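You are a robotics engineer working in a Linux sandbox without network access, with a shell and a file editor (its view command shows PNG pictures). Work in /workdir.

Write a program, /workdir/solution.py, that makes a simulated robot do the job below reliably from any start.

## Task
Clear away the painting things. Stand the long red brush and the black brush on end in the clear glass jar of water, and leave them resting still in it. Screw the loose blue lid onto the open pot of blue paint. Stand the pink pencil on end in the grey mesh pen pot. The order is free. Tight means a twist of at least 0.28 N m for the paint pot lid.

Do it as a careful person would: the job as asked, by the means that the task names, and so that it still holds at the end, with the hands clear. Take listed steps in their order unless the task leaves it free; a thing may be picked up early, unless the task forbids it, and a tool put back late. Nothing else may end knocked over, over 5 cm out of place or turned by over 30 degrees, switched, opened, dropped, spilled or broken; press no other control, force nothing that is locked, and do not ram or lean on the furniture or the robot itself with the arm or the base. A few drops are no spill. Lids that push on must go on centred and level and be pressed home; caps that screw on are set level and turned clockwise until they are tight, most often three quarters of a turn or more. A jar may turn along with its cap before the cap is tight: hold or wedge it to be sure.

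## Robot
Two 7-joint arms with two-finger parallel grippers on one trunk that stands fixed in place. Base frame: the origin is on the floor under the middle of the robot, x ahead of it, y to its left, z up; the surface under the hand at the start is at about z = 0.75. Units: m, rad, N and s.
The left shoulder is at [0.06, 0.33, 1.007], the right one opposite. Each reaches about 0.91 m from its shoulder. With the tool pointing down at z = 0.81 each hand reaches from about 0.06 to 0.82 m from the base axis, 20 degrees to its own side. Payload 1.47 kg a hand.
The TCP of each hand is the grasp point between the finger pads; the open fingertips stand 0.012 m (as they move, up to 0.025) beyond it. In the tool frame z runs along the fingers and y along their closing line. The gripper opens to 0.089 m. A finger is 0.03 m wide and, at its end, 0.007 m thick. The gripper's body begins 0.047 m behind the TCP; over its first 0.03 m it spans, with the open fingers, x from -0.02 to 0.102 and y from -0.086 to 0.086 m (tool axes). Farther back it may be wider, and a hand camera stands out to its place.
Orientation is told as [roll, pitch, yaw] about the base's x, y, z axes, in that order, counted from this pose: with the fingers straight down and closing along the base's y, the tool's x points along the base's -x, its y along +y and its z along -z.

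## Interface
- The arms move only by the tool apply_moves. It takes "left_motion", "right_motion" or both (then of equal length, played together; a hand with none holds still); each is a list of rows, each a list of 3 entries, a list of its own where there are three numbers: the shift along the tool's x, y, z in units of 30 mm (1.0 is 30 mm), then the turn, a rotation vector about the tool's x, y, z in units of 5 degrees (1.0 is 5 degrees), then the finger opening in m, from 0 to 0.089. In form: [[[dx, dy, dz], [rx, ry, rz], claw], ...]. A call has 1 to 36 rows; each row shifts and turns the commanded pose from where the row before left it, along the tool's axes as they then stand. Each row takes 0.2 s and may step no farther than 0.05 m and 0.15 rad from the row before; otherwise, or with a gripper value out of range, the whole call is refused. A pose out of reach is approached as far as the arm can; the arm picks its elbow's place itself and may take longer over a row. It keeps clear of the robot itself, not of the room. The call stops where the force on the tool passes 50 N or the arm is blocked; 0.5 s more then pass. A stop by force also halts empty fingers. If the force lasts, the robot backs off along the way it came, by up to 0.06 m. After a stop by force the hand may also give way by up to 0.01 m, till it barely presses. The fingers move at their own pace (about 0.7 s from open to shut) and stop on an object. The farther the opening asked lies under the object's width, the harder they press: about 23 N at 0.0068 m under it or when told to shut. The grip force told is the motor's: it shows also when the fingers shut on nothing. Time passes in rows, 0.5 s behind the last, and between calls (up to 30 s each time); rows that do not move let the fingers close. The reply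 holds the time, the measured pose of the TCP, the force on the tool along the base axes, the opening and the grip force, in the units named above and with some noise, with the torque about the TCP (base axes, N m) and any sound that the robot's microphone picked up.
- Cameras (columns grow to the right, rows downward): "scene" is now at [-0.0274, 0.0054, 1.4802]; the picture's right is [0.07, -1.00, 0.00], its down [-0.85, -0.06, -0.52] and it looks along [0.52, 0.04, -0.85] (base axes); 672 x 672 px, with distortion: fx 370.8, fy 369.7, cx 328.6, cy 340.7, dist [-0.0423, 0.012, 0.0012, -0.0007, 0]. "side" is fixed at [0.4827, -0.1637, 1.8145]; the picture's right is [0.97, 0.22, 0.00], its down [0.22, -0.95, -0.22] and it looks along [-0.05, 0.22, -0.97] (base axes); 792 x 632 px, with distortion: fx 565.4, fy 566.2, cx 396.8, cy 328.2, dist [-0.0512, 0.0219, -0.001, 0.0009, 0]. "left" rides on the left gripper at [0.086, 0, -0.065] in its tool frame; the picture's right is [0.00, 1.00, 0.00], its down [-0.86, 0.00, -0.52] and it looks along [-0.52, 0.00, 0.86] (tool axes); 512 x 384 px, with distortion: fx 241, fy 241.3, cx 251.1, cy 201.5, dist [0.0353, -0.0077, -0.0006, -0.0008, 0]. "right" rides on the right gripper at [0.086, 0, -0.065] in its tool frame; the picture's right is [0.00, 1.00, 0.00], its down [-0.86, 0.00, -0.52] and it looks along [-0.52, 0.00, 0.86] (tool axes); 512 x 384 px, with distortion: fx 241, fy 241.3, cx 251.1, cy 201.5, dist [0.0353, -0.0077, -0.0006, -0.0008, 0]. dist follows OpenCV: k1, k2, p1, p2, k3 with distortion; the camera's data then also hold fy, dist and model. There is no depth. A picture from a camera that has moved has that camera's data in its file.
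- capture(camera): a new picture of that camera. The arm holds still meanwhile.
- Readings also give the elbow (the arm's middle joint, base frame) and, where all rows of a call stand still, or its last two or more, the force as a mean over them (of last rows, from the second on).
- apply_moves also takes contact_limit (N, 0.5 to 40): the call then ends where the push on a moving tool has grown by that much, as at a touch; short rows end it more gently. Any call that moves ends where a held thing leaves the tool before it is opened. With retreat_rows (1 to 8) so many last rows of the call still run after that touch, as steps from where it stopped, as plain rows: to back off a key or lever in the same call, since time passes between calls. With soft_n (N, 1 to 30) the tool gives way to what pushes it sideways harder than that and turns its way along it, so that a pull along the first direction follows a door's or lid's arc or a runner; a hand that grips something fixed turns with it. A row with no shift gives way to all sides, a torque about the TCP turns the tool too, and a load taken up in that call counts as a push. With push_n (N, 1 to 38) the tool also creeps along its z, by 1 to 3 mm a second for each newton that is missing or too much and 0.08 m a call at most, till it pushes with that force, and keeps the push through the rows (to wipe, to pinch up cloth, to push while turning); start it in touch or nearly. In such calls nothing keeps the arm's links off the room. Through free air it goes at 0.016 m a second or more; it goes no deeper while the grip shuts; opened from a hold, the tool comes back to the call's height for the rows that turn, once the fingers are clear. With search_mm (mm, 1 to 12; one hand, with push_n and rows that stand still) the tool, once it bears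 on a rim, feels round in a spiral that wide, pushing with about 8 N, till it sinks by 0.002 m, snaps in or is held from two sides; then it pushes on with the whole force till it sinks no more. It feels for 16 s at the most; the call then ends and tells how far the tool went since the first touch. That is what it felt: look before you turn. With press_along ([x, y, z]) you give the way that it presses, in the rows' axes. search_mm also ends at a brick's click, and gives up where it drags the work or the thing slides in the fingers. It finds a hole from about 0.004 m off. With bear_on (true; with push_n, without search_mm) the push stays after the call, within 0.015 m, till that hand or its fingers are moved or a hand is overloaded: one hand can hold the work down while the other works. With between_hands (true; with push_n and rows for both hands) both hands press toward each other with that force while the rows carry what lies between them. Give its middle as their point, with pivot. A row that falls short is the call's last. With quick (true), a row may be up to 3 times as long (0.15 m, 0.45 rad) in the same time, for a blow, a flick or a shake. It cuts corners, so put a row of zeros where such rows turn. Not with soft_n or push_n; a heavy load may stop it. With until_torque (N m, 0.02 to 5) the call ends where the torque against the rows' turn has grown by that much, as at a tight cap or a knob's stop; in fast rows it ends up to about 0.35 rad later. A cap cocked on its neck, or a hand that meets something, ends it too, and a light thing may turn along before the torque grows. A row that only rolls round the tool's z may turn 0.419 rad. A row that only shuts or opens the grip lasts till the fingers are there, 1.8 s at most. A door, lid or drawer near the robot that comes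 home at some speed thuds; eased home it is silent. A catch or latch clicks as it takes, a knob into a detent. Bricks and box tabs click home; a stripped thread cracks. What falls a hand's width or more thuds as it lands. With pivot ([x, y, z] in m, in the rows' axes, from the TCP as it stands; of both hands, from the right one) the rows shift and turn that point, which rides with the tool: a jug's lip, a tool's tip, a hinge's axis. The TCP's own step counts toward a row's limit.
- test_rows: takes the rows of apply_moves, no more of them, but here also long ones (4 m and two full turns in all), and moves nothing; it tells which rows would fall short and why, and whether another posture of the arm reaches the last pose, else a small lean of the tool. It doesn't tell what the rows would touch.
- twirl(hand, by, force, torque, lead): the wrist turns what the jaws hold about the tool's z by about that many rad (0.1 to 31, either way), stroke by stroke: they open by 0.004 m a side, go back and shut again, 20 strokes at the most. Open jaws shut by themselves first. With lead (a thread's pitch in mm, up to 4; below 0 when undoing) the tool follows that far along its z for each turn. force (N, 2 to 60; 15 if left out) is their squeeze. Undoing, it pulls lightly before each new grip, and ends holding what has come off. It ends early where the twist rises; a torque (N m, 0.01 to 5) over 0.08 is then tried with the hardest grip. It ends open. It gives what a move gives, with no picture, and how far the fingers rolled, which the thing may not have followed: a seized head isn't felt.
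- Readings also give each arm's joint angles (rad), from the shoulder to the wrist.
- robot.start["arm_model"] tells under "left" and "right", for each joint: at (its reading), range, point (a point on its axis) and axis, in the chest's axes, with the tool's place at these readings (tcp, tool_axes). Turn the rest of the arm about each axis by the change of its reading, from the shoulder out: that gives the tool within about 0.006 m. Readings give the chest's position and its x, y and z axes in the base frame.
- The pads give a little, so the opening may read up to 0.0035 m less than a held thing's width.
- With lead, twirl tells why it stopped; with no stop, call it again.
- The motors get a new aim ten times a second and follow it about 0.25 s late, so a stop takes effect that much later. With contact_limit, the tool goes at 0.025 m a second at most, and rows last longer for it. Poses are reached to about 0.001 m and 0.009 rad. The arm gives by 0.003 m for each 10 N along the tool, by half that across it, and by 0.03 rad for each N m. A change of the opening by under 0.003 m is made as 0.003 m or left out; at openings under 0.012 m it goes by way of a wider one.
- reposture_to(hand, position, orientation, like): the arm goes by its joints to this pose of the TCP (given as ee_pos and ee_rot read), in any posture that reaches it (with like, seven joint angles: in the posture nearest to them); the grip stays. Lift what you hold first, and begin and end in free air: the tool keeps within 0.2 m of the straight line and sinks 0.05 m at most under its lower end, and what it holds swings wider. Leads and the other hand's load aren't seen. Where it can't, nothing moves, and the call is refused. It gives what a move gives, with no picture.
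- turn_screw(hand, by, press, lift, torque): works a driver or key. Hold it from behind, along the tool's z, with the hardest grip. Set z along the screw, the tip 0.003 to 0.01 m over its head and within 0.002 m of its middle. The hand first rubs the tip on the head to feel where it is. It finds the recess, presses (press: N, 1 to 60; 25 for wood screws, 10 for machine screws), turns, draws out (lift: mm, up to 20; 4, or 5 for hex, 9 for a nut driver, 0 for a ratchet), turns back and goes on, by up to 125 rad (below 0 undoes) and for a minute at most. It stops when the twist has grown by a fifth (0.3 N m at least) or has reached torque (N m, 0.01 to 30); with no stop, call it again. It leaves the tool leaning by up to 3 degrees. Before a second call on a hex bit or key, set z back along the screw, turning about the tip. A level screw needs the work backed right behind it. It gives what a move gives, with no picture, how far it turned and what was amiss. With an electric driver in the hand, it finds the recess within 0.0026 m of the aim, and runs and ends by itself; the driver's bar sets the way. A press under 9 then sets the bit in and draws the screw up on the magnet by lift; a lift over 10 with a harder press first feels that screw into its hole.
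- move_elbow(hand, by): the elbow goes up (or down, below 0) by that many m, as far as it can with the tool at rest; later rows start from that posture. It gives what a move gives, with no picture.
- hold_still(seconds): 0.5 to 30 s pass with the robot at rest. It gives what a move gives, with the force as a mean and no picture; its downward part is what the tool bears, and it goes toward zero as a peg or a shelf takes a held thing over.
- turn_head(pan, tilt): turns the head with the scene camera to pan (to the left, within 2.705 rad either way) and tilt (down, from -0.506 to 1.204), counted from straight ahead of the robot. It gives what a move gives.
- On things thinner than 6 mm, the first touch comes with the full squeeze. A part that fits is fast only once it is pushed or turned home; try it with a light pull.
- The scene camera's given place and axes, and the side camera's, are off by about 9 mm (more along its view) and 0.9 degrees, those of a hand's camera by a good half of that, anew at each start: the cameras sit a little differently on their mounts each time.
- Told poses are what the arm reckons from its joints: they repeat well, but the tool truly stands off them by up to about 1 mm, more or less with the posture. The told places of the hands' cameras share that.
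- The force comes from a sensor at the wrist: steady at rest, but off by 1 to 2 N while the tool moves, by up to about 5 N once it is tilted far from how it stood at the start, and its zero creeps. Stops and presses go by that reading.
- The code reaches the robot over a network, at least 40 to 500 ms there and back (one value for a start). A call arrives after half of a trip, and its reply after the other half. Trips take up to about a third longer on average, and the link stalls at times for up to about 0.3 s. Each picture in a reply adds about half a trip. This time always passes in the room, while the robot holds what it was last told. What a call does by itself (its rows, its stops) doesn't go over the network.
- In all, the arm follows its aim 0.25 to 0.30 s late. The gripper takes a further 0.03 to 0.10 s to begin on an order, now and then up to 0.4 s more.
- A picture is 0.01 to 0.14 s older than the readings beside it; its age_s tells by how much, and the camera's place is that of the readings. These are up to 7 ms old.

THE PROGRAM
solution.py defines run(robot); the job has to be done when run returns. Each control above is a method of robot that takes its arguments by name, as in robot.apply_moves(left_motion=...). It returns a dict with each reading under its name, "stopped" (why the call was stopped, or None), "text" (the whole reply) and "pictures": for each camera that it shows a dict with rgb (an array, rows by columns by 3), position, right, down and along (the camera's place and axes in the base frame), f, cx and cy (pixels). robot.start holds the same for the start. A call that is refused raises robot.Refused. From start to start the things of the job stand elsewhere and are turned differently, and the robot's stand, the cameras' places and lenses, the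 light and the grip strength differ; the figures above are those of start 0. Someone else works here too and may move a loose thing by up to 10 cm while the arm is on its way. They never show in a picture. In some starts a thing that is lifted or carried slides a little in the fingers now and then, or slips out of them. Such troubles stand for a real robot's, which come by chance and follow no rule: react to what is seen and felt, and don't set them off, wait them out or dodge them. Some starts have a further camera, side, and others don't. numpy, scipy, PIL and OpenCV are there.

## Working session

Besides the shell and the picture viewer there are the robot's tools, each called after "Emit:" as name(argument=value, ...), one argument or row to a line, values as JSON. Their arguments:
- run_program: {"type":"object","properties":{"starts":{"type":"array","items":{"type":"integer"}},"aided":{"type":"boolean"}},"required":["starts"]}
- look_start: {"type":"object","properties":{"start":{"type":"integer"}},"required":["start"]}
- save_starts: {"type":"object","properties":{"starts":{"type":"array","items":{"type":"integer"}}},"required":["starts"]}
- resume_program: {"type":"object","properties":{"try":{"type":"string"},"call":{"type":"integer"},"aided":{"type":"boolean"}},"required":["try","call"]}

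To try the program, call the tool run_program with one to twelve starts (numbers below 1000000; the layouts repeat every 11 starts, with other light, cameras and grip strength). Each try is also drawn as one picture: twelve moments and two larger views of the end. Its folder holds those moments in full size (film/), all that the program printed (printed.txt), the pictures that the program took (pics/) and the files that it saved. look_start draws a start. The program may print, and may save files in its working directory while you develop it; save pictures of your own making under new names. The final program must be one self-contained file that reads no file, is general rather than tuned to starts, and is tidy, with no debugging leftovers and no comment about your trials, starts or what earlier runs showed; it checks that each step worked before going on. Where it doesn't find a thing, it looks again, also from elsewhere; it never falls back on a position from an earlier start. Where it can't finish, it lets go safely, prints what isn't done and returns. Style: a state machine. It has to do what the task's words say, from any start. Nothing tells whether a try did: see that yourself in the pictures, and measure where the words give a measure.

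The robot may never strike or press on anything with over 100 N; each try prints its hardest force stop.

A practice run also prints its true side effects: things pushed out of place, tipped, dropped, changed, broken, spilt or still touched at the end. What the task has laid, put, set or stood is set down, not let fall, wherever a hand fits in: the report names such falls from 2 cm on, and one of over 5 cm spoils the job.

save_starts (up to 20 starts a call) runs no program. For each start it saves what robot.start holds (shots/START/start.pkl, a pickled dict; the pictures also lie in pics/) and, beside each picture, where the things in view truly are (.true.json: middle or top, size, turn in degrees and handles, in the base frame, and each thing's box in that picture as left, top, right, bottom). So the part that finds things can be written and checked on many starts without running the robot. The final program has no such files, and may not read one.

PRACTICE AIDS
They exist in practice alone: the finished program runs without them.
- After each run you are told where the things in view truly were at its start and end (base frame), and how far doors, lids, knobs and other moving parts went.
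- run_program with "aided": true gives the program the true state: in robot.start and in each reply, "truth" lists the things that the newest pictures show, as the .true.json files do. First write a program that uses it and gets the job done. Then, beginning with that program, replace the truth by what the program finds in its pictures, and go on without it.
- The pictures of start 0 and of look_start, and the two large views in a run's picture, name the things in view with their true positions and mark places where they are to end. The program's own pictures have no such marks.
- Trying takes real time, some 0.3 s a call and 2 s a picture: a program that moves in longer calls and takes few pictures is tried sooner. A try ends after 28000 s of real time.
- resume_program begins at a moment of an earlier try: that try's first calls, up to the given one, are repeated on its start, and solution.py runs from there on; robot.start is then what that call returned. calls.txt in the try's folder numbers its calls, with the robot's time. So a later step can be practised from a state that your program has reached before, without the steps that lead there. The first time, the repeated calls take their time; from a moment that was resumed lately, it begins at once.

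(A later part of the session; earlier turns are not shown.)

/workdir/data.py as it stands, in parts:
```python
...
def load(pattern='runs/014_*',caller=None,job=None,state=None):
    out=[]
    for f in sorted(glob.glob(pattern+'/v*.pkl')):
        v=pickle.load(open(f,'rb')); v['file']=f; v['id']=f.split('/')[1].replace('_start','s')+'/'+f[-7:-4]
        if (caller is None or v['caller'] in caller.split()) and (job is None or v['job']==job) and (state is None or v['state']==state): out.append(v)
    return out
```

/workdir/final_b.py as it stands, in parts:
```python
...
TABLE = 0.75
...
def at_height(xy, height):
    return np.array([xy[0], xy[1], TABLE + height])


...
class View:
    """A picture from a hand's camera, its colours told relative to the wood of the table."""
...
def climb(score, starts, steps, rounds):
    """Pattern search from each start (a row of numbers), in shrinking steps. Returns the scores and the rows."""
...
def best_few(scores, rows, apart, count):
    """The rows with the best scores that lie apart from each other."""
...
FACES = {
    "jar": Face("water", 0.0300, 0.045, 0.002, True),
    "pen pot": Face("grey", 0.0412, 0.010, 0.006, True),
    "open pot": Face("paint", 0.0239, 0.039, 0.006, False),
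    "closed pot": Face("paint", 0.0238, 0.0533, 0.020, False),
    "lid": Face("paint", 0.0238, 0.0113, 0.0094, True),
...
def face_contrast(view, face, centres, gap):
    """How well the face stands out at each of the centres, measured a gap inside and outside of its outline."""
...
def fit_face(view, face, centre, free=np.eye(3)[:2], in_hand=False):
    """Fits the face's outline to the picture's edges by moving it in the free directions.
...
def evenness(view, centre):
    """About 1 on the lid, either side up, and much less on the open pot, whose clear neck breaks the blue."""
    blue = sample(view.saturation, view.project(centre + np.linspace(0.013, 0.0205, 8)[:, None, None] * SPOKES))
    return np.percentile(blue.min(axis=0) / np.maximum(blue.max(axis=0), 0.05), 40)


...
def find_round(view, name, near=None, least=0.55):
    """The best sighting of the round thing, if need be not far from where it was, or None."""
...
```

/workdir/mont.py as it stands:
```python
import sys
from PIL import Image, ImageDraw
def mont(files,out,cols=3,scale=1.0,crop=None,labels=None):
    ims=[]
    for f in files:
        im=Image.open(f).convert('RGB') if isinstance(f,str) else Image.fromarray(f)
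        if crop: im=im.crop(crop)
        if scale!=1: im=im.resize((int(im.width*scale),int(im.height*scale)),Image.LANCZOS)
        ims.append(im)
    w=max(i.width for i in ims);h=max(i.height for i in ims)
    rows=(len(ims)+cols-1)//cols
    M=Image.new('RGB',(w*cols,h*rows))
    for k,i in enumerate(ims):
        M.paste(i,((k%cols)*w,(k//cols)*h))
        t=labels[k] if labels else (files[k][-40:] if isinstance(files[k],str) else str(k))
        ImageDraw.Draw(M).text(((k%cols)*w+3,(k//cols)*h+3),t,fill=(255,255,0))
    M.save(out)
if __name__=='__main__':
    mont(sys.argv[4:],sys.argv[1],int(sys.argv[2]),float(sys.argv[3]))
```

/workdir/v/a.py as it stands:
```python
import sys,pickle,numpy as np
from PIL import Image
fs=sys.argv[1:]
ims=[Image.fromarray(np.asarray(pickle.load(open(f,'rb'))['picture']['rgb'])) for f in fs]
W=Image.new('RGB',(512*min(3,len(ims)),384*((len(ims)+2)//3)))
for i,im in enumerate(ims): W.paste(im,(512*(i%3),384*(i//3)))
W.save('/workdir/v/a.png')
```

```bash
cd /workdir && ./build.sh >/dev/null; grep -vE '^ *[0-9.]+ {8,}(z |feel)' runs/029_start87/log.txt | cut -c1-190 | head -110; cat src/40_view.py
```

```text
   0.0 CALIBRATE None call 0 cpu 0
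   5.7    view 0 left look_down call 3
   8.7    plan calibrate left n 32 rank 0 cost 0.15 route 0.00 [0.4958 0.1972 0.905 ]
   9.8    view 1 left calibrate call 7
  12.2    view 2 left calibrate call 9
  14.6    view 3 left calibrate call 11
  16.9    view 4 left calibrate call 13
  19.4    view 5 left calibrate call 15
  19.4        fit_mount [-2.4 -2.7 -2.1] [-0.03 -0.29  0.14]
  25.4    view 6 right look_down call 18
  27.1    view 7 right look_down call 20
  29.6    view 8 right look_down call 22
  31.6    view 9 right look_down call 24
  33.4    view 10 right look_down call 26
  35.8    view 11 right look_down call 28
  35.8 !! Setback('the lid is nowhere to be seen')
  35.8 RECOVER None call 28 cpu 2
  42.2 CALIBRATE None call 32 cpu 2
  44.6    view 12 right look_down call 34
  46.3    view 13 right look_down call 36
  48.8    view 14 right look_down call 38
  50.8    view 15 right look_down call 40
  52.5    view 16 right look_down call 42
  55.0    view 17 right look_down call 44
  55.0 !! Setback('the lid is nowhere to be seen')
  55.0 RECOVER None call 44 cpu 3
  60.5 CALIBRATE None call 48 cpu 3
  63.1    view 18 right look_down call 50
  64.8    view 19 right look_down call 52
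  67.3    view 20 right look_down call 54
  69.4    view 21 right look_down call 56
  71.9    view 22 right look_down call 58
  74.3    view 23 right look_down call 60
  74.3 !! Setback('the lid is nowhere to be seen')
  74.3 RECOVER None call 60 cpu 3
  79.1 CALIBRATE None call 64 cpu 3
  79.1 SURVEY None call 64 cpu 3
  82.2    view 24 left look_down call 67
  84.1    view 25 left look_down call 69
  89.9    view 26 right look_down call 72
  92.6    view 27 right look_down call 74
 107.3    view 28 left look_down call 77
 110.1    view 29 left look_down call 79
 112.9    view 30 left look_down call 81
 117.4    view 31 right look_down call 84
 120.2    view 32 right look_down call 86
 123.0    view 33 right look_down call 88
 123.0    scene jar [0.501 0.023] open pot [0.641 0.128] lid [0.501 0.199] | pencil [ 0.657 -0.127] black brush [ 0.652 -0.322] red brush [0.445 0.432]
 123.0 CHOOSE None call 88 cpu 29
 123.0 TAKE_LID lid call 88 cpu 29
 142.4    plan reach_for left n 48 rank 0 cost 0.22 route 0.00 [3.927 0.    0.   ]
 142.4    view 34 left reach_for call 92
 142.4        refresh lid True lid [-0.9  0.6]
 142.4    view 35 left take call 93
 152.0 SEAT_LID lid call 98 cpu 31
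 156.4    plan _plan_over_pot left n 32 rank 0 cost -2.94 route -3.49 [0.5236 3.4907]
 156.4    view 36 left seat call 101
 156.4        fit_lid z 139.2 tilt 1.2 from guess [1.6 0.7 1.3] err [ 0.7 -1.2  1.2] lid-pot true [3. 0.]
 156.4        refresh open pot True open pot [-1.   0.3]
 173.2        touch sank 9.2 calls 8 F [-1.2  0.9  4.1] at [-15.9   2.3]
 173.2    view 37 left _is_seated call 114
 173.2        fit_lid z 56.7 tilt 0.4 from guess [-1.9 -0.9 -0.8] err [-1.  -2.4 -0.3] lid-pot true [0. 0.]
 173.2 START_THREAD lid call 114 cpu 32
 185.6    view 38 left sits_right call 120
 185.6        fit_lid z 54.6 tilt 0.6 from guess [ 2.  -0.6  0.6] err [ 0.8 -1.5 -0.4] lid-pot true [0. 0.]
 185.6 TIGHTEN lid call 120 cpu 32
 197.8    view 39 left tighten call 127
 197.8        refresh closed pot True closed pot [ 0.3 -2.2]
 205.5    view 40 left tighten call 131
 205.5        refresh closed pot True closed pot [ 0.6 -0.6]
 243.6        twist 23 turner [0.06 0.07 0.16 0.02 0.23 0.27 0.31 0.34 0.36 0.44 0.45 0.52] holder [ 0.01  0.   -0.08  0.01 -0.2  -0.22 -0.23 -0.28 -0.36 -0.35 -0.4  -0.41]
 250.8    view 41 left sits_right call 169
 250.8        fit_lid z 52.7 tilt 0.3 from guess [-0.6  1.2 -1.3] err [ 0.  -3.  -1.3] lid-pot true [0. 0.]
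 250.8 CHOOSE lid call 169 cpu 34
 250.8 !! Setback('did not find what it takes to stand the pencil in the pen pot')
 250.8 RECOVER pencil call 169 cpu 34
 262.0 CALIBRATE pencil call 175 cpu 34
 262.0 SURVEY pencil call 175 cpu 34
 266.4    view 42 left look_down call 178
 269.0    view 43 left look_down call 180
 274.0    view 44 right look_down call 183
 275.9    view 45 right look_down call 185
 275.9    scene jar [0.5   0.024] pen pot [ 0.486 -0.323] closed pot [0.643 0.126] | pencil [ 0.656 -0.126] black brush [ 0.652 -0.322] red brush [0.441 0.433]
 275.9 CHOOSE pencil call 185 cpu 40
 275.9 TAKE_STICK pencil call 185 cpu 40
 284.1    plan reach_for right n 8 rank 0 cost 0.67 route 0.20 [0.132 1.    0.    0.   ]
 284.1    view 46 right reach_for call 188
 284.1        refresh pencil True pencil [ 123.  -112.8    0. ]
 286.2    plan reach_for right n 8 rank 0 cost 0.60 route 0.20 [0.132 0.    0.    0.   ]
 286.2    view 47 right reach_for call 191
 286.2        refresh pencil True pencil [-2.3  1.7  0. ]
 297.6        touch sank 14.9 calls 3 F [-0.3 -0.3  2.4] at [-8.3  8.3]
 299.1    view 48 right _pick call 198
 301.1 STAND_STICK pencil call 199 cpu 42
 305.4    plan stand right n 102 rank 0 cost 1.08 route 0.76 [1.7453 0.     0.    ]
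 311.8    plan look_across left n 15 rank 0 cost 2.25 route 1.70 [ 0.355  -0.2709  0.96  ]
 311.8    view 49 left look_across call 205
 311.8        find_held 0.55 foot-guess [-5.5  0.  -1.9] err [-20.6   0.7  -3. ]
 311.8        refresh pen pot True pen pot [ 0.8 -1.5]
 322.3    view 50 left _insert call 210
 332.7    plan stand right n 99 rank 0 cost 0.46 route 0.30 [1.3963 0.     0.    ]
 338.4    plan look_across left n 20 rank 0 cost 2.36 route 2.04 [ 0.3516 -0.1866  1.0031]
 338.4    view 51 left look_across call 218
 338.4        find_held 0.56 foot-guess [2.  0.  1.5] err [-19.3   0.4  -0.4]
 338.4        refresh pen pot True pen pot [-0.3  4.2]
 349.0    view 52 left _insert call 223
 358.9    plan stand right n 93 rank 0 cost 0.62 route 0.42 [1.0472 0.     0.    ]
 363.8    plan look_across left n 21 rank 0 cost 2.50 route 2.00 [ 0.4047 -0.1795  0.9189]
 363.8    view 53 left look_across call 230
 363.8        find_held 0.59 foot-guess [-0.1  0.  -3. ] err [-18.7   0.1  -0.9]
# ----------------------------------------------------------------------------- pictures

Sighting = namedtuple("Sighting", "score place")
Tint = namedtuple("Tint", "mask image")
COARSE = 4
# A shade tells how much lighter, bluer and pinker than the wood something is; so much it varies on one thing.
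SHADE_SPREAD = np.array([0.3, 0.13, 0.08])
GLARE = np.array([0.6, 0.45, 0.0]) / SHADE_SPREAD
SHADOW = np.array([-0.8, -0.15, 0.0]) / SHADE_SPREAD


class View:
    """A picture from a hand's camera, its colours told relative to the wood of the table."""

    def __init__(self, picture, correction, robot_balls):
        self.focal = np.array([picture["f"], picture.get("fy", picture["f"])])
        self.centre = np.array([picture["cx"], picture["cy"]])
        self.distortion = np.array(picture.get("dist", np.zeros(5)), float)
        axes = np.column_stack([picture["right"], picture["down"], picture["along"]])
        self.told = Pose(np.array(picture["position"]), Rotation.from_matrix(axes).as_matrix())
        self.camera = corrected(self.told, correction)
        colour = cv2.GaussianBlur(np.asarray(picture["rgb"], np.float32), (0, 0), 0.6)
        self.size = np.array(colour.shape[1::-1])
        self.grid = np.moveaxis(np.mgrid[:self.size[1]:COARSE, :self.size[0]:COARSE][::-1], 0, -1) + COARSE // 2
        self.robot_depth = ball_depth(self.camera.p, self.rays(self.grid), robot_balls)
        logs = np.log(colour + 8.0)
        red, green, blue = np.moveaxis(logs - self._wood(logs), 2, 0)
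        shades = np.dstack([(red + green + blue) / 3, blue - red, 0.55 * red - green + 0.45 * blue])
        self.shades = (shades / SHADE_SPREAD).astype(np.float32)
        light, cool, rosy = np.moveaxis(cv2.GaussianBlur(shades, (0, 0), 0.9), 2, 0)
        blueness = (colour[..., 2] - colour[..., 0]) / 100
        self.saturation = 100 * blueness / (colour[..., 2] + colour[..., 0] + 16)
        self.shaded_paint = (0.45 * colour[..., 2] - colour[..., 0]) / 60
        self.tints = {
            "paint": Tint((cool > 0.72) | (blueness > 0.45), blueness),
            "grey": Tint((np.abs(cool - 0.5) < 0.25) & (np.abs(rosy) < 0.05), cool / 0.3),
            "water": Tint((np.abs(cool - 0.35) < 0.3) & (rosy < -0.008), (cool - 10 * rosy - 0.2 * light) / 0.4),
        }

    def _wood(self, logs):
        """The wood's colour in this light: the usual one on the table, blue things left out."""
        spots, logs = self.on_level(self.grid, 0.0), logs[COARSE // 2::COARSE, COARSE // 2::COARSE]
        table = (np.abs(spots[..., 0] - 0.65) < 0.2) & (np.abs(spots[..., 1]) < 0.6) & np.isinf(self.robot_depth)
        table &= logs[..., 2] - logs[..., 0] < 0.4
        logs = logs[table] if table.sum() > 100 else logs.reshape(-1, 3)
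        return np.median(logs - logs[:, 1:2], axis=0) + np.median(logs[:, 1])

    def _bent(self, flat):
        x, y = flat[..., 0], flat[..., 1]
        k1, k2, p1, p2, k3 = self.distortion
        r2 = x * x + y * y
        radial = 1 + r2 * (k1 + r2 * (k2 + r2 * k3))
        return np.stack([x * radial + 2 * p1 * x * y + p2 * (r2 + 2 * x * x),
                         y * radial + p1 * (r2 + 2 * y * y) + 2 * p2 * x * y], axis=-1)

    def rays(self, pixels):
        flat = bent = (pixels - self.centre) / self.focal
        for _ in range(5):
            flat = flat + bent - self._bent(flat)
        return unit(np.concatenate([flat, np.ones_like(flat[..., :1])], axis=-1)) @ self.camera.R.T

    def on_level(self, pixels, height):
        """Where the pixels' rays meet the level at that height over the table."""
        rays = self.rays(pixels)
        return self.camera.p + rays * (TABLE + height - self.camera.p[2]) / np.minimum(rays[..., 2:], -1e-3)

    def project(self, points):
        local = self.camera.local(points)
        flat = np.clip(local[..., :2] / np.maximum(local[..., 2:], 1e-3), -1.6, 1.6)
        return self._bent(flat) * self.focal + self.centre

    def shows(self, points, pixels):
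        """Whether the points, at these pixels, lie in the picture and in front of the robot."""
        inside = np.clip(pixels, 2, self.size - 3)
        cells = (inside / COARSE).astype(int)
        return np.all(inside == pixels, axis=-1) & (
            np.linalg.norm(points - self.camera.p, axis=-1) < self.robot_depth[cells[..., 1], cells[..., 0]])

    def spots(self, mask, height):
        """The places over the table, at that height, where the mask is set."""
        chosen = sample(mask, self.grid).astype(bool) & np.isinf(self.robot_depth)
        spots = self.on_level(self.grid, height)[chosen]
        return spots[on_table(spots)]


def glaring(shade):
    return shade + 0.25 * (GLARE - shade)


def on_table(points):
    return (np.abs(points[..., 0] - 0.58) < 0.25) & (np.abs(points[..., 1]) < 0.68)


def corrected(camera, correction):
    """The camera shifted and turned from its told place to where it truly sits."""
    return Pose(camera.world(correction[:3]), camera.R @ rotation(correction[3:]))


def sample(image, pixels):
    """The image between its pixels."""
    count = pixels.size // 2
    places = np.resize(pixels.astype(np.float32), (count // 1000 + 1, 1000, 2))
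    values = cv2.remap(image.astype(np.float32, copy=False), places, None, cv2.INTER_LINEAR, None, cv2.BORDER_REPLICATE)
    return values.reshape(-1, *image.shape[2:])[:count].reshape(pixels.shape[:-1] + image.shape[2:])


def ball_depth(eye, rays, balls):
    """How far each ray goes till it meets one of the balls."""
    centres = balls[:, :3] - eye
    along = rays @ centres.T
    hit = (np.sum(centres ** 2, axis=1) - along ** 2 < (balls[:, 3] + 0.002) ** 2) & (along > 0)
    return np.where(hit, along, np.inf).min(axis=-1, initial=np.inf)


def unseen(tool, points, balls):
    """Which of the points the camera of a hand at that pose would miss, past the picture's edge or behind a ball."""
    camera = Pose(tool.world(CAMERA_PLACE), tool.R @ CAMERA_AXES)
    local = camera.local(points)
    return (np.any(np.abs(local[:, :2]) > local[:, 2:] * (0.95, 0.7), axis=1)
            | (ball_depth(camera.p, unit(points - camera.p), balls) < np.linalg.norm(local, axis=1)))


def viewpoint(target, distance, elevation, azimuth, roll):
    """The tool pose from which the camera has the target a little above its picture's middle."""
    along = -(math.cos(elevation) * heading(azimuth) + math.sin(elevation) * UP)
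    camera = tool_axes(along, heading(azimuth + math.pi / 2)) @ rotation([0, 0, roll]) @ rotation([rad(-7), 0, 0])
    R = camera @ CAMERA_AXES.T
    return Pose(target - distance * along - R @ CAMERA_PLACE, R)
```

```bash
cd /workdir && grep -vE '^ *[0-9.]+ {8,}(z |feel)' runs/029_start87/log.txt | cut -c1-190 | sed -n 110,220p; python3 v/a.py runs/029_start87/v0{06,07,10,27,47,48}.pkl
```

```text
 363.8        find_held 0.59 foot-guess [-0.1  0.  -3. ] err [-18.7   0.1  -0.9]
 363.8        refresh pen pot True pen pot [-0.2  0.8]
 374.4    view 54 left _insert call 235
 385.0    plan stand right n 90 rank 0 cost 0.86 route 0.38 [2.0944 0.     0.    ]
 389.1    plan look_across left n 21 rank 0 cost 2.19 route 1.70 [ 0.5413 -0.1904  0.96  ]
 389.1    view 55 left look_across call 242
 389.1        find_held 0.61 foot-guess [3.4 0.  0.6] err [-15.5  -0.5  -1.4]
 389.1        refresh pen pot True pen pot [-0.4  1.2]
 399.7    view 56 left _insert call 247
 405.9 CHECK_STICK pencil call 251 cpu 52
 408.0    view 57 left check call 253
 408.0    view 58 right check call 254
 408.0        find_standing 1.29 [0.65, 0.66] err [ 3.3 -2.  -0.7]
 411.1    view 59 left check call 256
 411.1    view 60 right check call 257
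 411.1        find_standing 1.29 [0.64, 0.66] err [ 3.6 -1.9 -0.6]
 411.1 CHOOSE pencil call 257 cpu 53
 411.1 TAKE_STICK black brush call 257 cpu 53
 418.7    plan reach_for right n 6 rank 0 cost 0.52 route 0.00 [0.116 0.    0.    0.   ]
 418.7    view 61 right reach_for call 261
 418.7        refresh black brush True black brush [-12.5  -0.4   0. ]
 429.1        touch sank 13.5 calls 3 F [-0.3 -0.5  2.3] at [-21.7   4.3]
 430.5    view 62 right _pick call 268
 432.4 STAND_STICK black brush call 269 cpu 54
 438.9    plan stand right n 90 rank 0 cost 1.32 route 0.88 [1.7453 0.     0.    ]
 446.9    plan look_across left n 41 rank 0 cost 2.14 route 1.76 [0.361  0.0039 0.95  ]
 446.9    view 63 left look_across call 277
 446.9        find_held 0.55 foot-guess [11.   0.  -2.9] err [ 0.3  0.9 -0.4]
 446.9        refresh jar True jar [ 1.  -0.3]
 453.4    noplan stand 0 [] []
 453.4 !! Setback('found no way to the jar')
 453.4 RECOVER black brush call 280 cpu 57
 462.1    plan lay_down right n 39 rank 0 cost 1.91 route 1.63 [ 0.53   -0.12    0.9027]
 462.1    view 64 right lay_down call 287
 462.1        refresh None False
 473.5 CALIBRATE black brush call 291 cpu 57
 473.5 SURVEY black brush call 291 cpu 57
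 478.0    view 65 left look_down call 294
 479.9    view 66 left look_down call 296
 485.4    view 67 right look_down call 299
 487.4    view 68 right look_down call 301
 487.4    scene jar [0.501 0.023] pen pot [ 0.483 -0.317] closed pot [0.644 0.126] | pencil [ 0.469 -0.299]UP black brush [ 0.545 -0.135] red brush [0.442 0.435]
 487.4 CHOOSE black brush call 301 cpu 63
 487.4 TAKE_STICK black brush call 301 cpu 63
 496.4    plan reach_for right n 6 rank 0 cost 0.42 route 0.14 [0.116 0.    0.    0.   ]
 496.4    view 69 right reach_for call 304
 496.4        refresh black brush True black brush [2.8 9.3 0. ]
 507.4        touch sank 13.7 calls 3 F [-0.2 -0.6  1.8] at [20.  8.]
 508.7    view 70 right _pick call 311
 510.5 STAND_STICK black brush call 312 cpu 64
 516.8    plan stand right n 86 rank 0 cost 1.45 route 1.12 [1.7453 0.     0.    ]
 521.7    plan look_across left n 34 rank 0 cost 2.09 route 1.92 [ 0.3526 -0.0163  1.0341]
 521.7    view 71 left look_across call 319
 521.7        find_held 0.54 foot-guess [ 2.8  0.  -2.5] err [-0.8  0.3  0.2]
 521.7        refresh jar True jar [ 0.2 -0.3]
 531.4    view 72 left _insert call 324
 537.6 CHECK_STICK black brush call 328 cpu 66
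 539.8    view 73 left check call 330
 539.8    view 74 right check call 331
 539.8        find_standing 0.88 [0.27, 0.6] err [ 4.1  2.1 -1.2]
 542.6    view 75 left check call 333
 542.6    view 76 right check call 334
 542.6        find_standing 0.88 [0.27, 0.6] err [ 4.2  2.1 -1.2]
 542.6 CHOOSE black brush call 334 cpu 67
 542.6 TAKE_STICK red brush call 334 cpu 67
 551.9    plan reach_for left n 6 rank 0 cost 0.40 route 0.00 [0.126 0.    0.    0.   ]
 551.9    view 77 left reach_for call 338
 551.9        refresh red brush True red brush [ 3.3 -4.6  0. ]
 561.7        touch sank 12.6 calls 3 F [-0.6  0.5  2.7] at [ 16.7 -37.5]
 563.2    view 78 left _pick call 345
 565.0 STAND_STICK red brush call 346 cpu 67
 572.6    plan stand left n 16 rank 0 cost 2.07 route 1.56 [ 5.5851 -0.014   0.8727]
 576.9    plan look_across right n 37 rank 0 cost 2.12 route 1.67 [ 0.5432 -0.1339  0.9089]
 576.9    view 79 right look_across call 352
 576.9        find_held 0.30 foot-guess [ 9.3  0.  -1.7] err [9.6 0.6 1.7]
 576.9        refresh jar False jar [0. 0.] closed pot [13.2  3.8]
 584.3    plan stand left n 15 rank 0 cost 2.42 route 1.80 [ 1.3963  0.014  -0.4363]
 588.0    plan look_across right n 8 rank 0 cost 2.40 route 2.13 [ 0.5714 -0.1208  1.0285]
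 588.0    view 80 right look_across call 358
 588.0        find_held 0.65 foot-guess [-6.   0.  -2.2] err [ 3.  -0.1 -0. ]
 588.0        refresh jar True jar [ 0.6 -1.6]
 596.3    view 81 right _insert call 363
 602.6 CHECK_STICK red brush call 367 cpu 71
 604.8    view 82 left check call 369
 604.8    view 83 right check call 370
 604.8        find_standing 1.24 [0.64, 0.6] err [ 2.1  1.6 -1.1]
 607.7    view 84 left check call 372
 607.7    view 85 right check call 373
 607.7        find_standing 1.24 [0.64, 0.6] err [ 1.8  1.5 -1.1]
 607.7 CHOOSE red brush call 373 cpu 71
 607.7 SURVEY red brush call 373 cpu 71
 614.2    view 86 left look_down call 377
 616.9    view 87 left look_down call 379
 623.0    view 88 right look_down call 382
 627.0    view 89 right look_down call 384
 627.0    scene jar [0.5   0.022] pen pot [ 0.482 -0.317] closed pot [0.644 0.126] | pencil [ 0.47  -0.304]UP black brush [0.508 0.042]UP red brush [0.501 0.055]UP
 627.0 CHOOSE red brush call 384 cpu 79
 627.0 FINISH red brush call 384 cpu 79
 627.0 RECOVER red brush call 384 cpu 79
 643.2 END cpu 79
```

View /workdir/v/a.png

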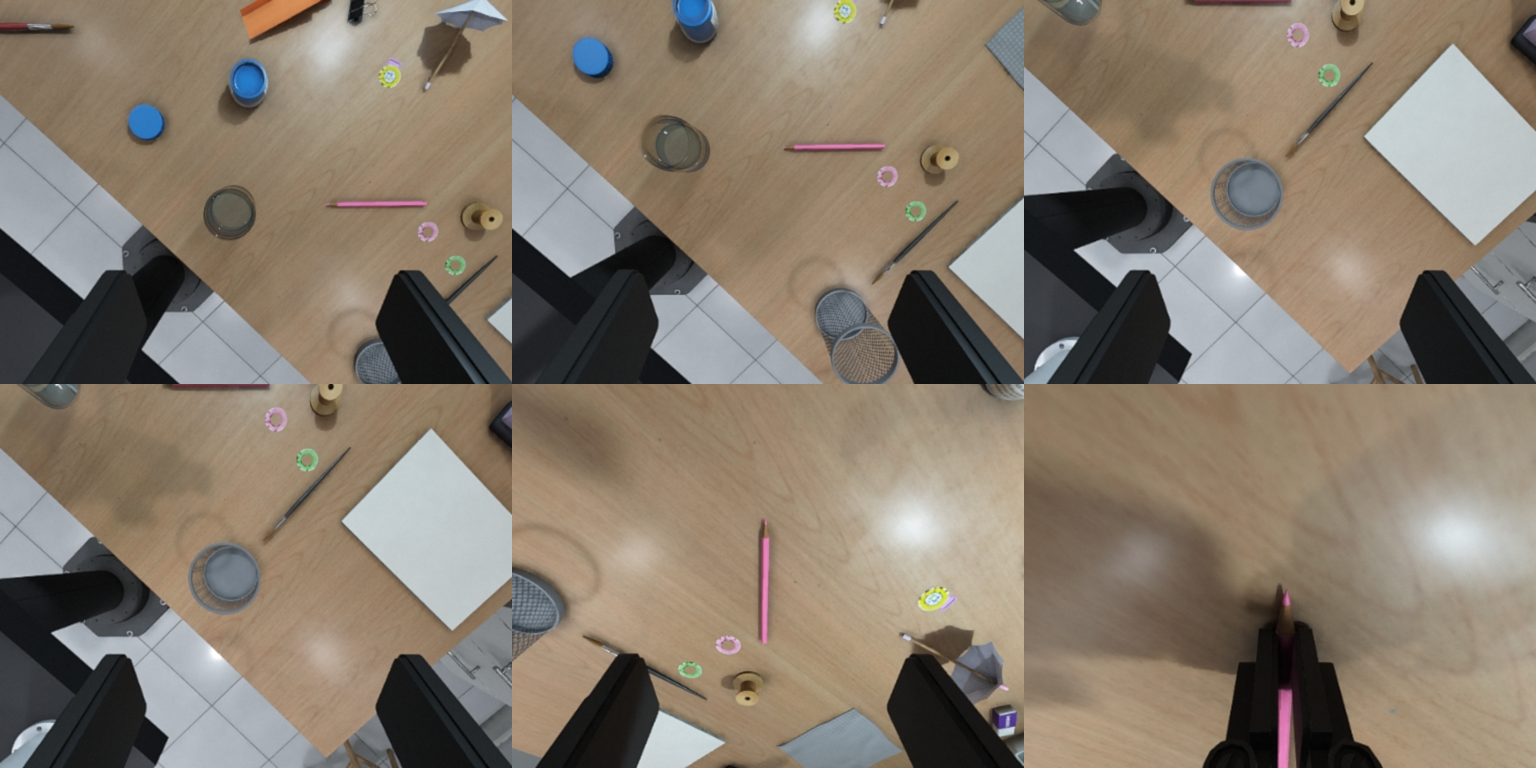

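```bash
cd /workdir && cat dev.py data.py; cat > v/t87.py <<'EOF'
import sys; sys.path.insert(0,'/workdir')
from dev import *
import pickle
from PIL import Image
np.set_printoptions(precision=3,suppress=True,linewidth=160)
for n in (6,7):
    d=pickle.load(open(f'runs/029_start87/v{n:03d}.pkl','rb'))
    v=View(d['picture'],np.zeros(6),d['balls'])
    print(n,d['truth'].keys(), d['picture'].keys())
    for name,t in (('lid','lid'),('open pot','pot'),('pen pot','pen pot'),('jar','jar')):
        if t not in d['truth']: continue
        face=FACES[name]; c=at_height(d['truth'][t]['centre'][:2],face.height)
        con,sp=climb(lambda tr: face_contrast(v,face,tr,0.003),c+np.array([[0,0,0],[.01,0,0],[-.01,0,0],[0,.01,0],[0,-.01,0]]),(0.003,0.003,0),5)
        f=fit_face(v,face,sp[con.argmax()]); f3=fit_face(v,face,f.place,np.eye(3))
        print(name,'contrast %.2f'%con.max(),'fit %.2f'%f.score,1e3*(f.place-c),'free',f3.score,1e3*(f3.place-c),'lim',1e3*(0.003+0.03*np.linalg.norm(v.camera.p-c)),'even',evenness(v,f.place),find_round(v,name))
EOF
python3 v/t87.py; python3 - <<'EOF'
import pickle,numpy as np
from PIL import Image
a=np.asarray(pickle.load(open('/workdir/runs/029_start87/v006.pkl','rb'))['picture']['rgb']); b=np.asarray(pickle.load(open('/workdir/runs/029_start87/v027.pkl','rb'))['picture']['rgb']); c=np.asarray(pickle.load(open('/workdir/runs/029_start87/v047.pkl','rb'))['picture']['rgb'])
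W=Image.new('RGB',(1500,600))
W.paste(Image.fromarray(a[92:152,116:176]).resize((600,600),0),(0,0)); W.paste(Image.fromarray(b[145:245,175:275]).resize((600,600),0),(600,0)); W.paste(Image.fromarray(c[120:270,215:290]).resize((300,600),0),(1200,0)); W.save('/workdir/v/a.png')
EOF
```

```text
import glob,pickle,os,sys,time
for f in sorted(glob.glob('/workdir/src/*.py')): exec(compile(open(f).read(),f,'exec'))
from data import load
from mont import mont
np.set_printoptions(precision=4, suppress=True, linewidth=160)
CORR=pickle.load(open('/workdir/corr.pkl','rb')) if os.path.exists('/workdir/corr.pkl') else {}
def mk(v,corr=True):
    c=CORR.get((v['id'].split('/')[0],v['hand']),v.get('correction')) if corr else None
    w=View(v['picture'],np.zeros(6) if c is None else c,v['balls']); w.truth=v['truth']; w.rgb=v['picture']['rgb']; return w
def grey(a,lo,hi): return np.repeat((np.clip((a-lo)/(hi-lo),0,1)*255).astype(np.uint8)[...,None],3,2)
def draw(img,px,col=(0,255,0),s=1):
    for p in np.reshape(px,(-1,2)): cv2.circle(img,(int(round((p[0]+.5)*s-.5)),int(round((p[1]+.5)*s-.5))),1,col,-1)
def crop(w,centre,half,s,pts=(),img=None):
    c=np.round(w.project(np.array(centre))).astype(int); im=np.pad(w.rgb if img is None else img,((400,400),(400,400),(0,0)))
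    c=np.clip(c,-200,[700,580])
    im=cv2.resize(im[c[1]+400-half:c[1]+400+half,c[0]+400-half:c[0]+400+half],None,fx=s,fy=s,interpolation=cv2.INTER_CUBIC)
    for px,col in pts: draw(im,px-c+half,col,s)
    return im
def true_lying(t,name):
    if t is None or t['foot_top_z'][1]>0.765: return None
    d=heading(rad(t['yaw']))*STICKS[name].length/2; c=at_height(t['centre'],STICKS[name].radius)
    return Stick(c+d,c-d)
np.set_printoptions(legacy='1.25')
import glob,pickle,numpy as np
def load(pattern='runs/014_*',caller=None,job=None,state=None):
    out=[]
    for f in sorted(glob.glob(pattern+'/v*.pkl')):
        v=pickle.load(open(f,'rb')); v['file']=f; v['id']=f.split('/')[1].replace('_start','s')+'/'+f[-7:-4]
        if (caller is None or v['caller'] in caller.split()) and (job is None or v['job']==job) and (state is None or v['state']==state): out.append(v)
    return out
6 dict_keys(['red brush', 'jar', 'black brush', 'pot', 'pencil', 'pen pot', 'lid']) dict_keys(['position', 'right', 'down', 'along', 'f', 'cx', 'cy', 'fy', 'dist', 'model', 'age_s', 'rgb'])
lid contrast 0.88 fit 0.48 [-0.741  6.669  0.   ] free 1.0 [ 1.274 -1.964 18.216] lim 15.456838844586533 even 0.9745636 None
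open pot contrast 0.75 fit 0.78 [7.112 3.584 0.   ] free 1.0 [-0.007 -4.066 23.696] lim 14.121677346515673 even 0.6639101 None
pen pot contrast 0.08 fit 0.00 [ -3.  -10.9   0. ] free 0.0 [ -3.  -10.9   0. ] lim 18.942114884794925 even 0.9248584 None
jar contrast 0.61 fit 0.54 [-2.681 -6.286  0.   ] free 0.8958333333333334 [ 1.328 -2.434 22.429] lim 13.514545496596604 even -1.8259473 Sighting(score=0.5625, place=array([0.498, 0.024]))
7 dict_keys(['red brush', 'jar', 'black brush', 'pot', 'pencil', 'pen pot', 'lid']) dict_keys(['position', 'right', 'down', 'along', 'f', 'cx', 'cy', 'fy', 'dist', 'model', 'age_s', 'rgb'])
lid contrast 0.82 fit 0.48 [-1.892 12.465  0.   ] free 1.0 [ 1.736 -4.891 20.733] lim 17.229187222044693 even 0.9672085 None
open pot contrast 0.42 fit 0.00 [5.85  8.319 0.   ] free 0.0 [5.85  8.319 0.   ] lim 15.487629638966713 even 0.74054027 None
pen pot contrast 0.48 fit 0.54 [ -6.121 -18.109   0.   ] free 0.8823529411764707 [ 1.238 -2.771 22.492] lim 16.718126475579673 even 0.9235221 None
jar contrast 0.69 fit 0.50 [-2.119  5.083  0.   ] free 0.8958333333333334 [ 0.786 -0.746 14.802] lim 13.953125307417967 even -1.7033098 None
```

View /workdir/v/a.png

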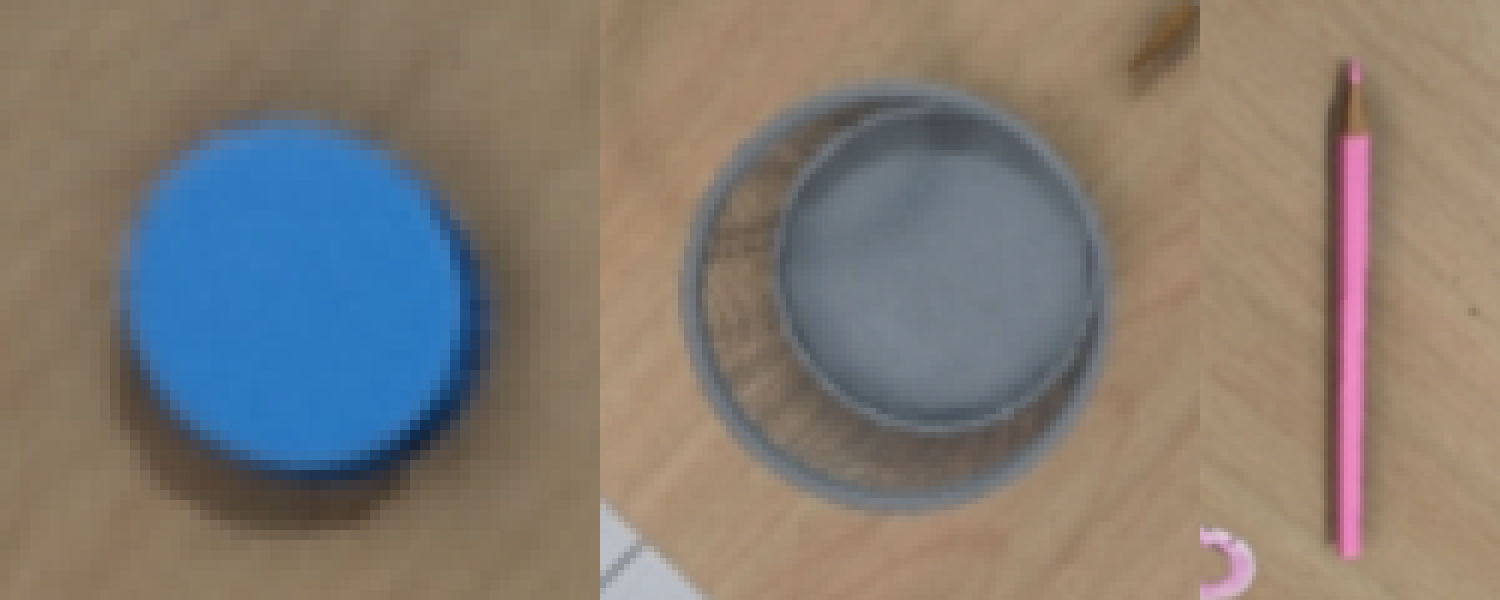

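```bash
cd /workdir && cat > v/t_rough.py <<'EOF'
import sys; sys.path.insert(0,'/workdir')
from dev import *
import pickle,glob
rng=np.random.default_rng(0)
L=[];P=[];O=[]
for run in sorted(glob.glob('runs/0[12][0-9]_start*')):
    fs=sorted(glob.glob(run+'/v0[01]*.pkl'))
    for f in fs:
        d=pickle.load(open(f,'rb'))
        if d['state']!='calibrate' or d['caller']!='look_down' or not d['truth']: continue
        if d['picture']['position'][2]<1.0: continue
        v=View(d['picture'],np.r_[rng.normal(0,.003,2),rng.uniform(-.02,.02),rng.normal(0,.005,3)],d['balls'])
        face=FACES['lid']
        spots = v.spots(cv2.blur(v.tints[face.colour].mask.astype(np.float32), (15, 15)) > 0.2, face.height)
        if not len(spots): continue
        spots = best_few(face_contrast(v, face, spots, 0.006), spots, 0.02, 5)
        con, spots = climb(lambda trials: face_contrast(v, face, trials, 0.003), spots, (0.003, 0.003, 0), 5)
        got={}
        for s in spots[con>0.15]:
            fit=fit_face(v,face,s,np.eye(3))
            row=(fit.score,1e3*(fit.place[2]-TABLE-face.height),evenness(v,fit.place))
            k=[n for n in('lid','pot') if n in d['truth'] and np.linalg.norm(fit.place[:2]-d['truth'][n]['centre'][:2])<0.03]
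            if k: got[k[0]]=max(got.get(k[0],(-1,)),row)
            else: O.append(row)
        if 'lid' in d['truth']: L.append(got.get('lid',(0,0,0)))
        if 'pot' in got: P.append(got['pot'])
for n,A in(('lid',L),('pot',P),('other',O)):
    A=np.array(A); print(n,len(A),'fit>0.7:',(A[:,0]>0.7).sum()); B=A[A[:,0]>0.7]
    if len(B): print(np.percentile(B,[0,1,5,50,95,99,100],axis=0).T)
print(np.array(L)[np.array(L)[:,0]<=.7])
EOF
time python3 v/t_rough.py
```

```text
lid 183 fit>0.7: 181
[[  0.7108   0.9076   0.9792   1.       1.       1.       1.    ]
 [-31.8484 -26.4458 -20.7143  -1.3325  19.646   29.545   41.7126]
 [  0.8152   0.8437   0.8581   0.8978   0.9291   0.9668   0.968 ]]
pot 183 fit>0.7: 167
[[ 0.7083  0.7221  0.7917  1.      1.      1.      1.    ]
 [-4.4967  2.875   9.47   27.622  49.2361 55.9001 61.3773]
 [ 0.2461  0.3233  0.4019  0.6106  0.6913  0.6997  0.7024]]
other 53 fit>0.7: 0
[[ 0.6127 20.9167  0.9086]
 [ 0.4167 37.4802  0.9068]]
real	0m18.848s
user	0m14.675s
sys	0m2.161s
```

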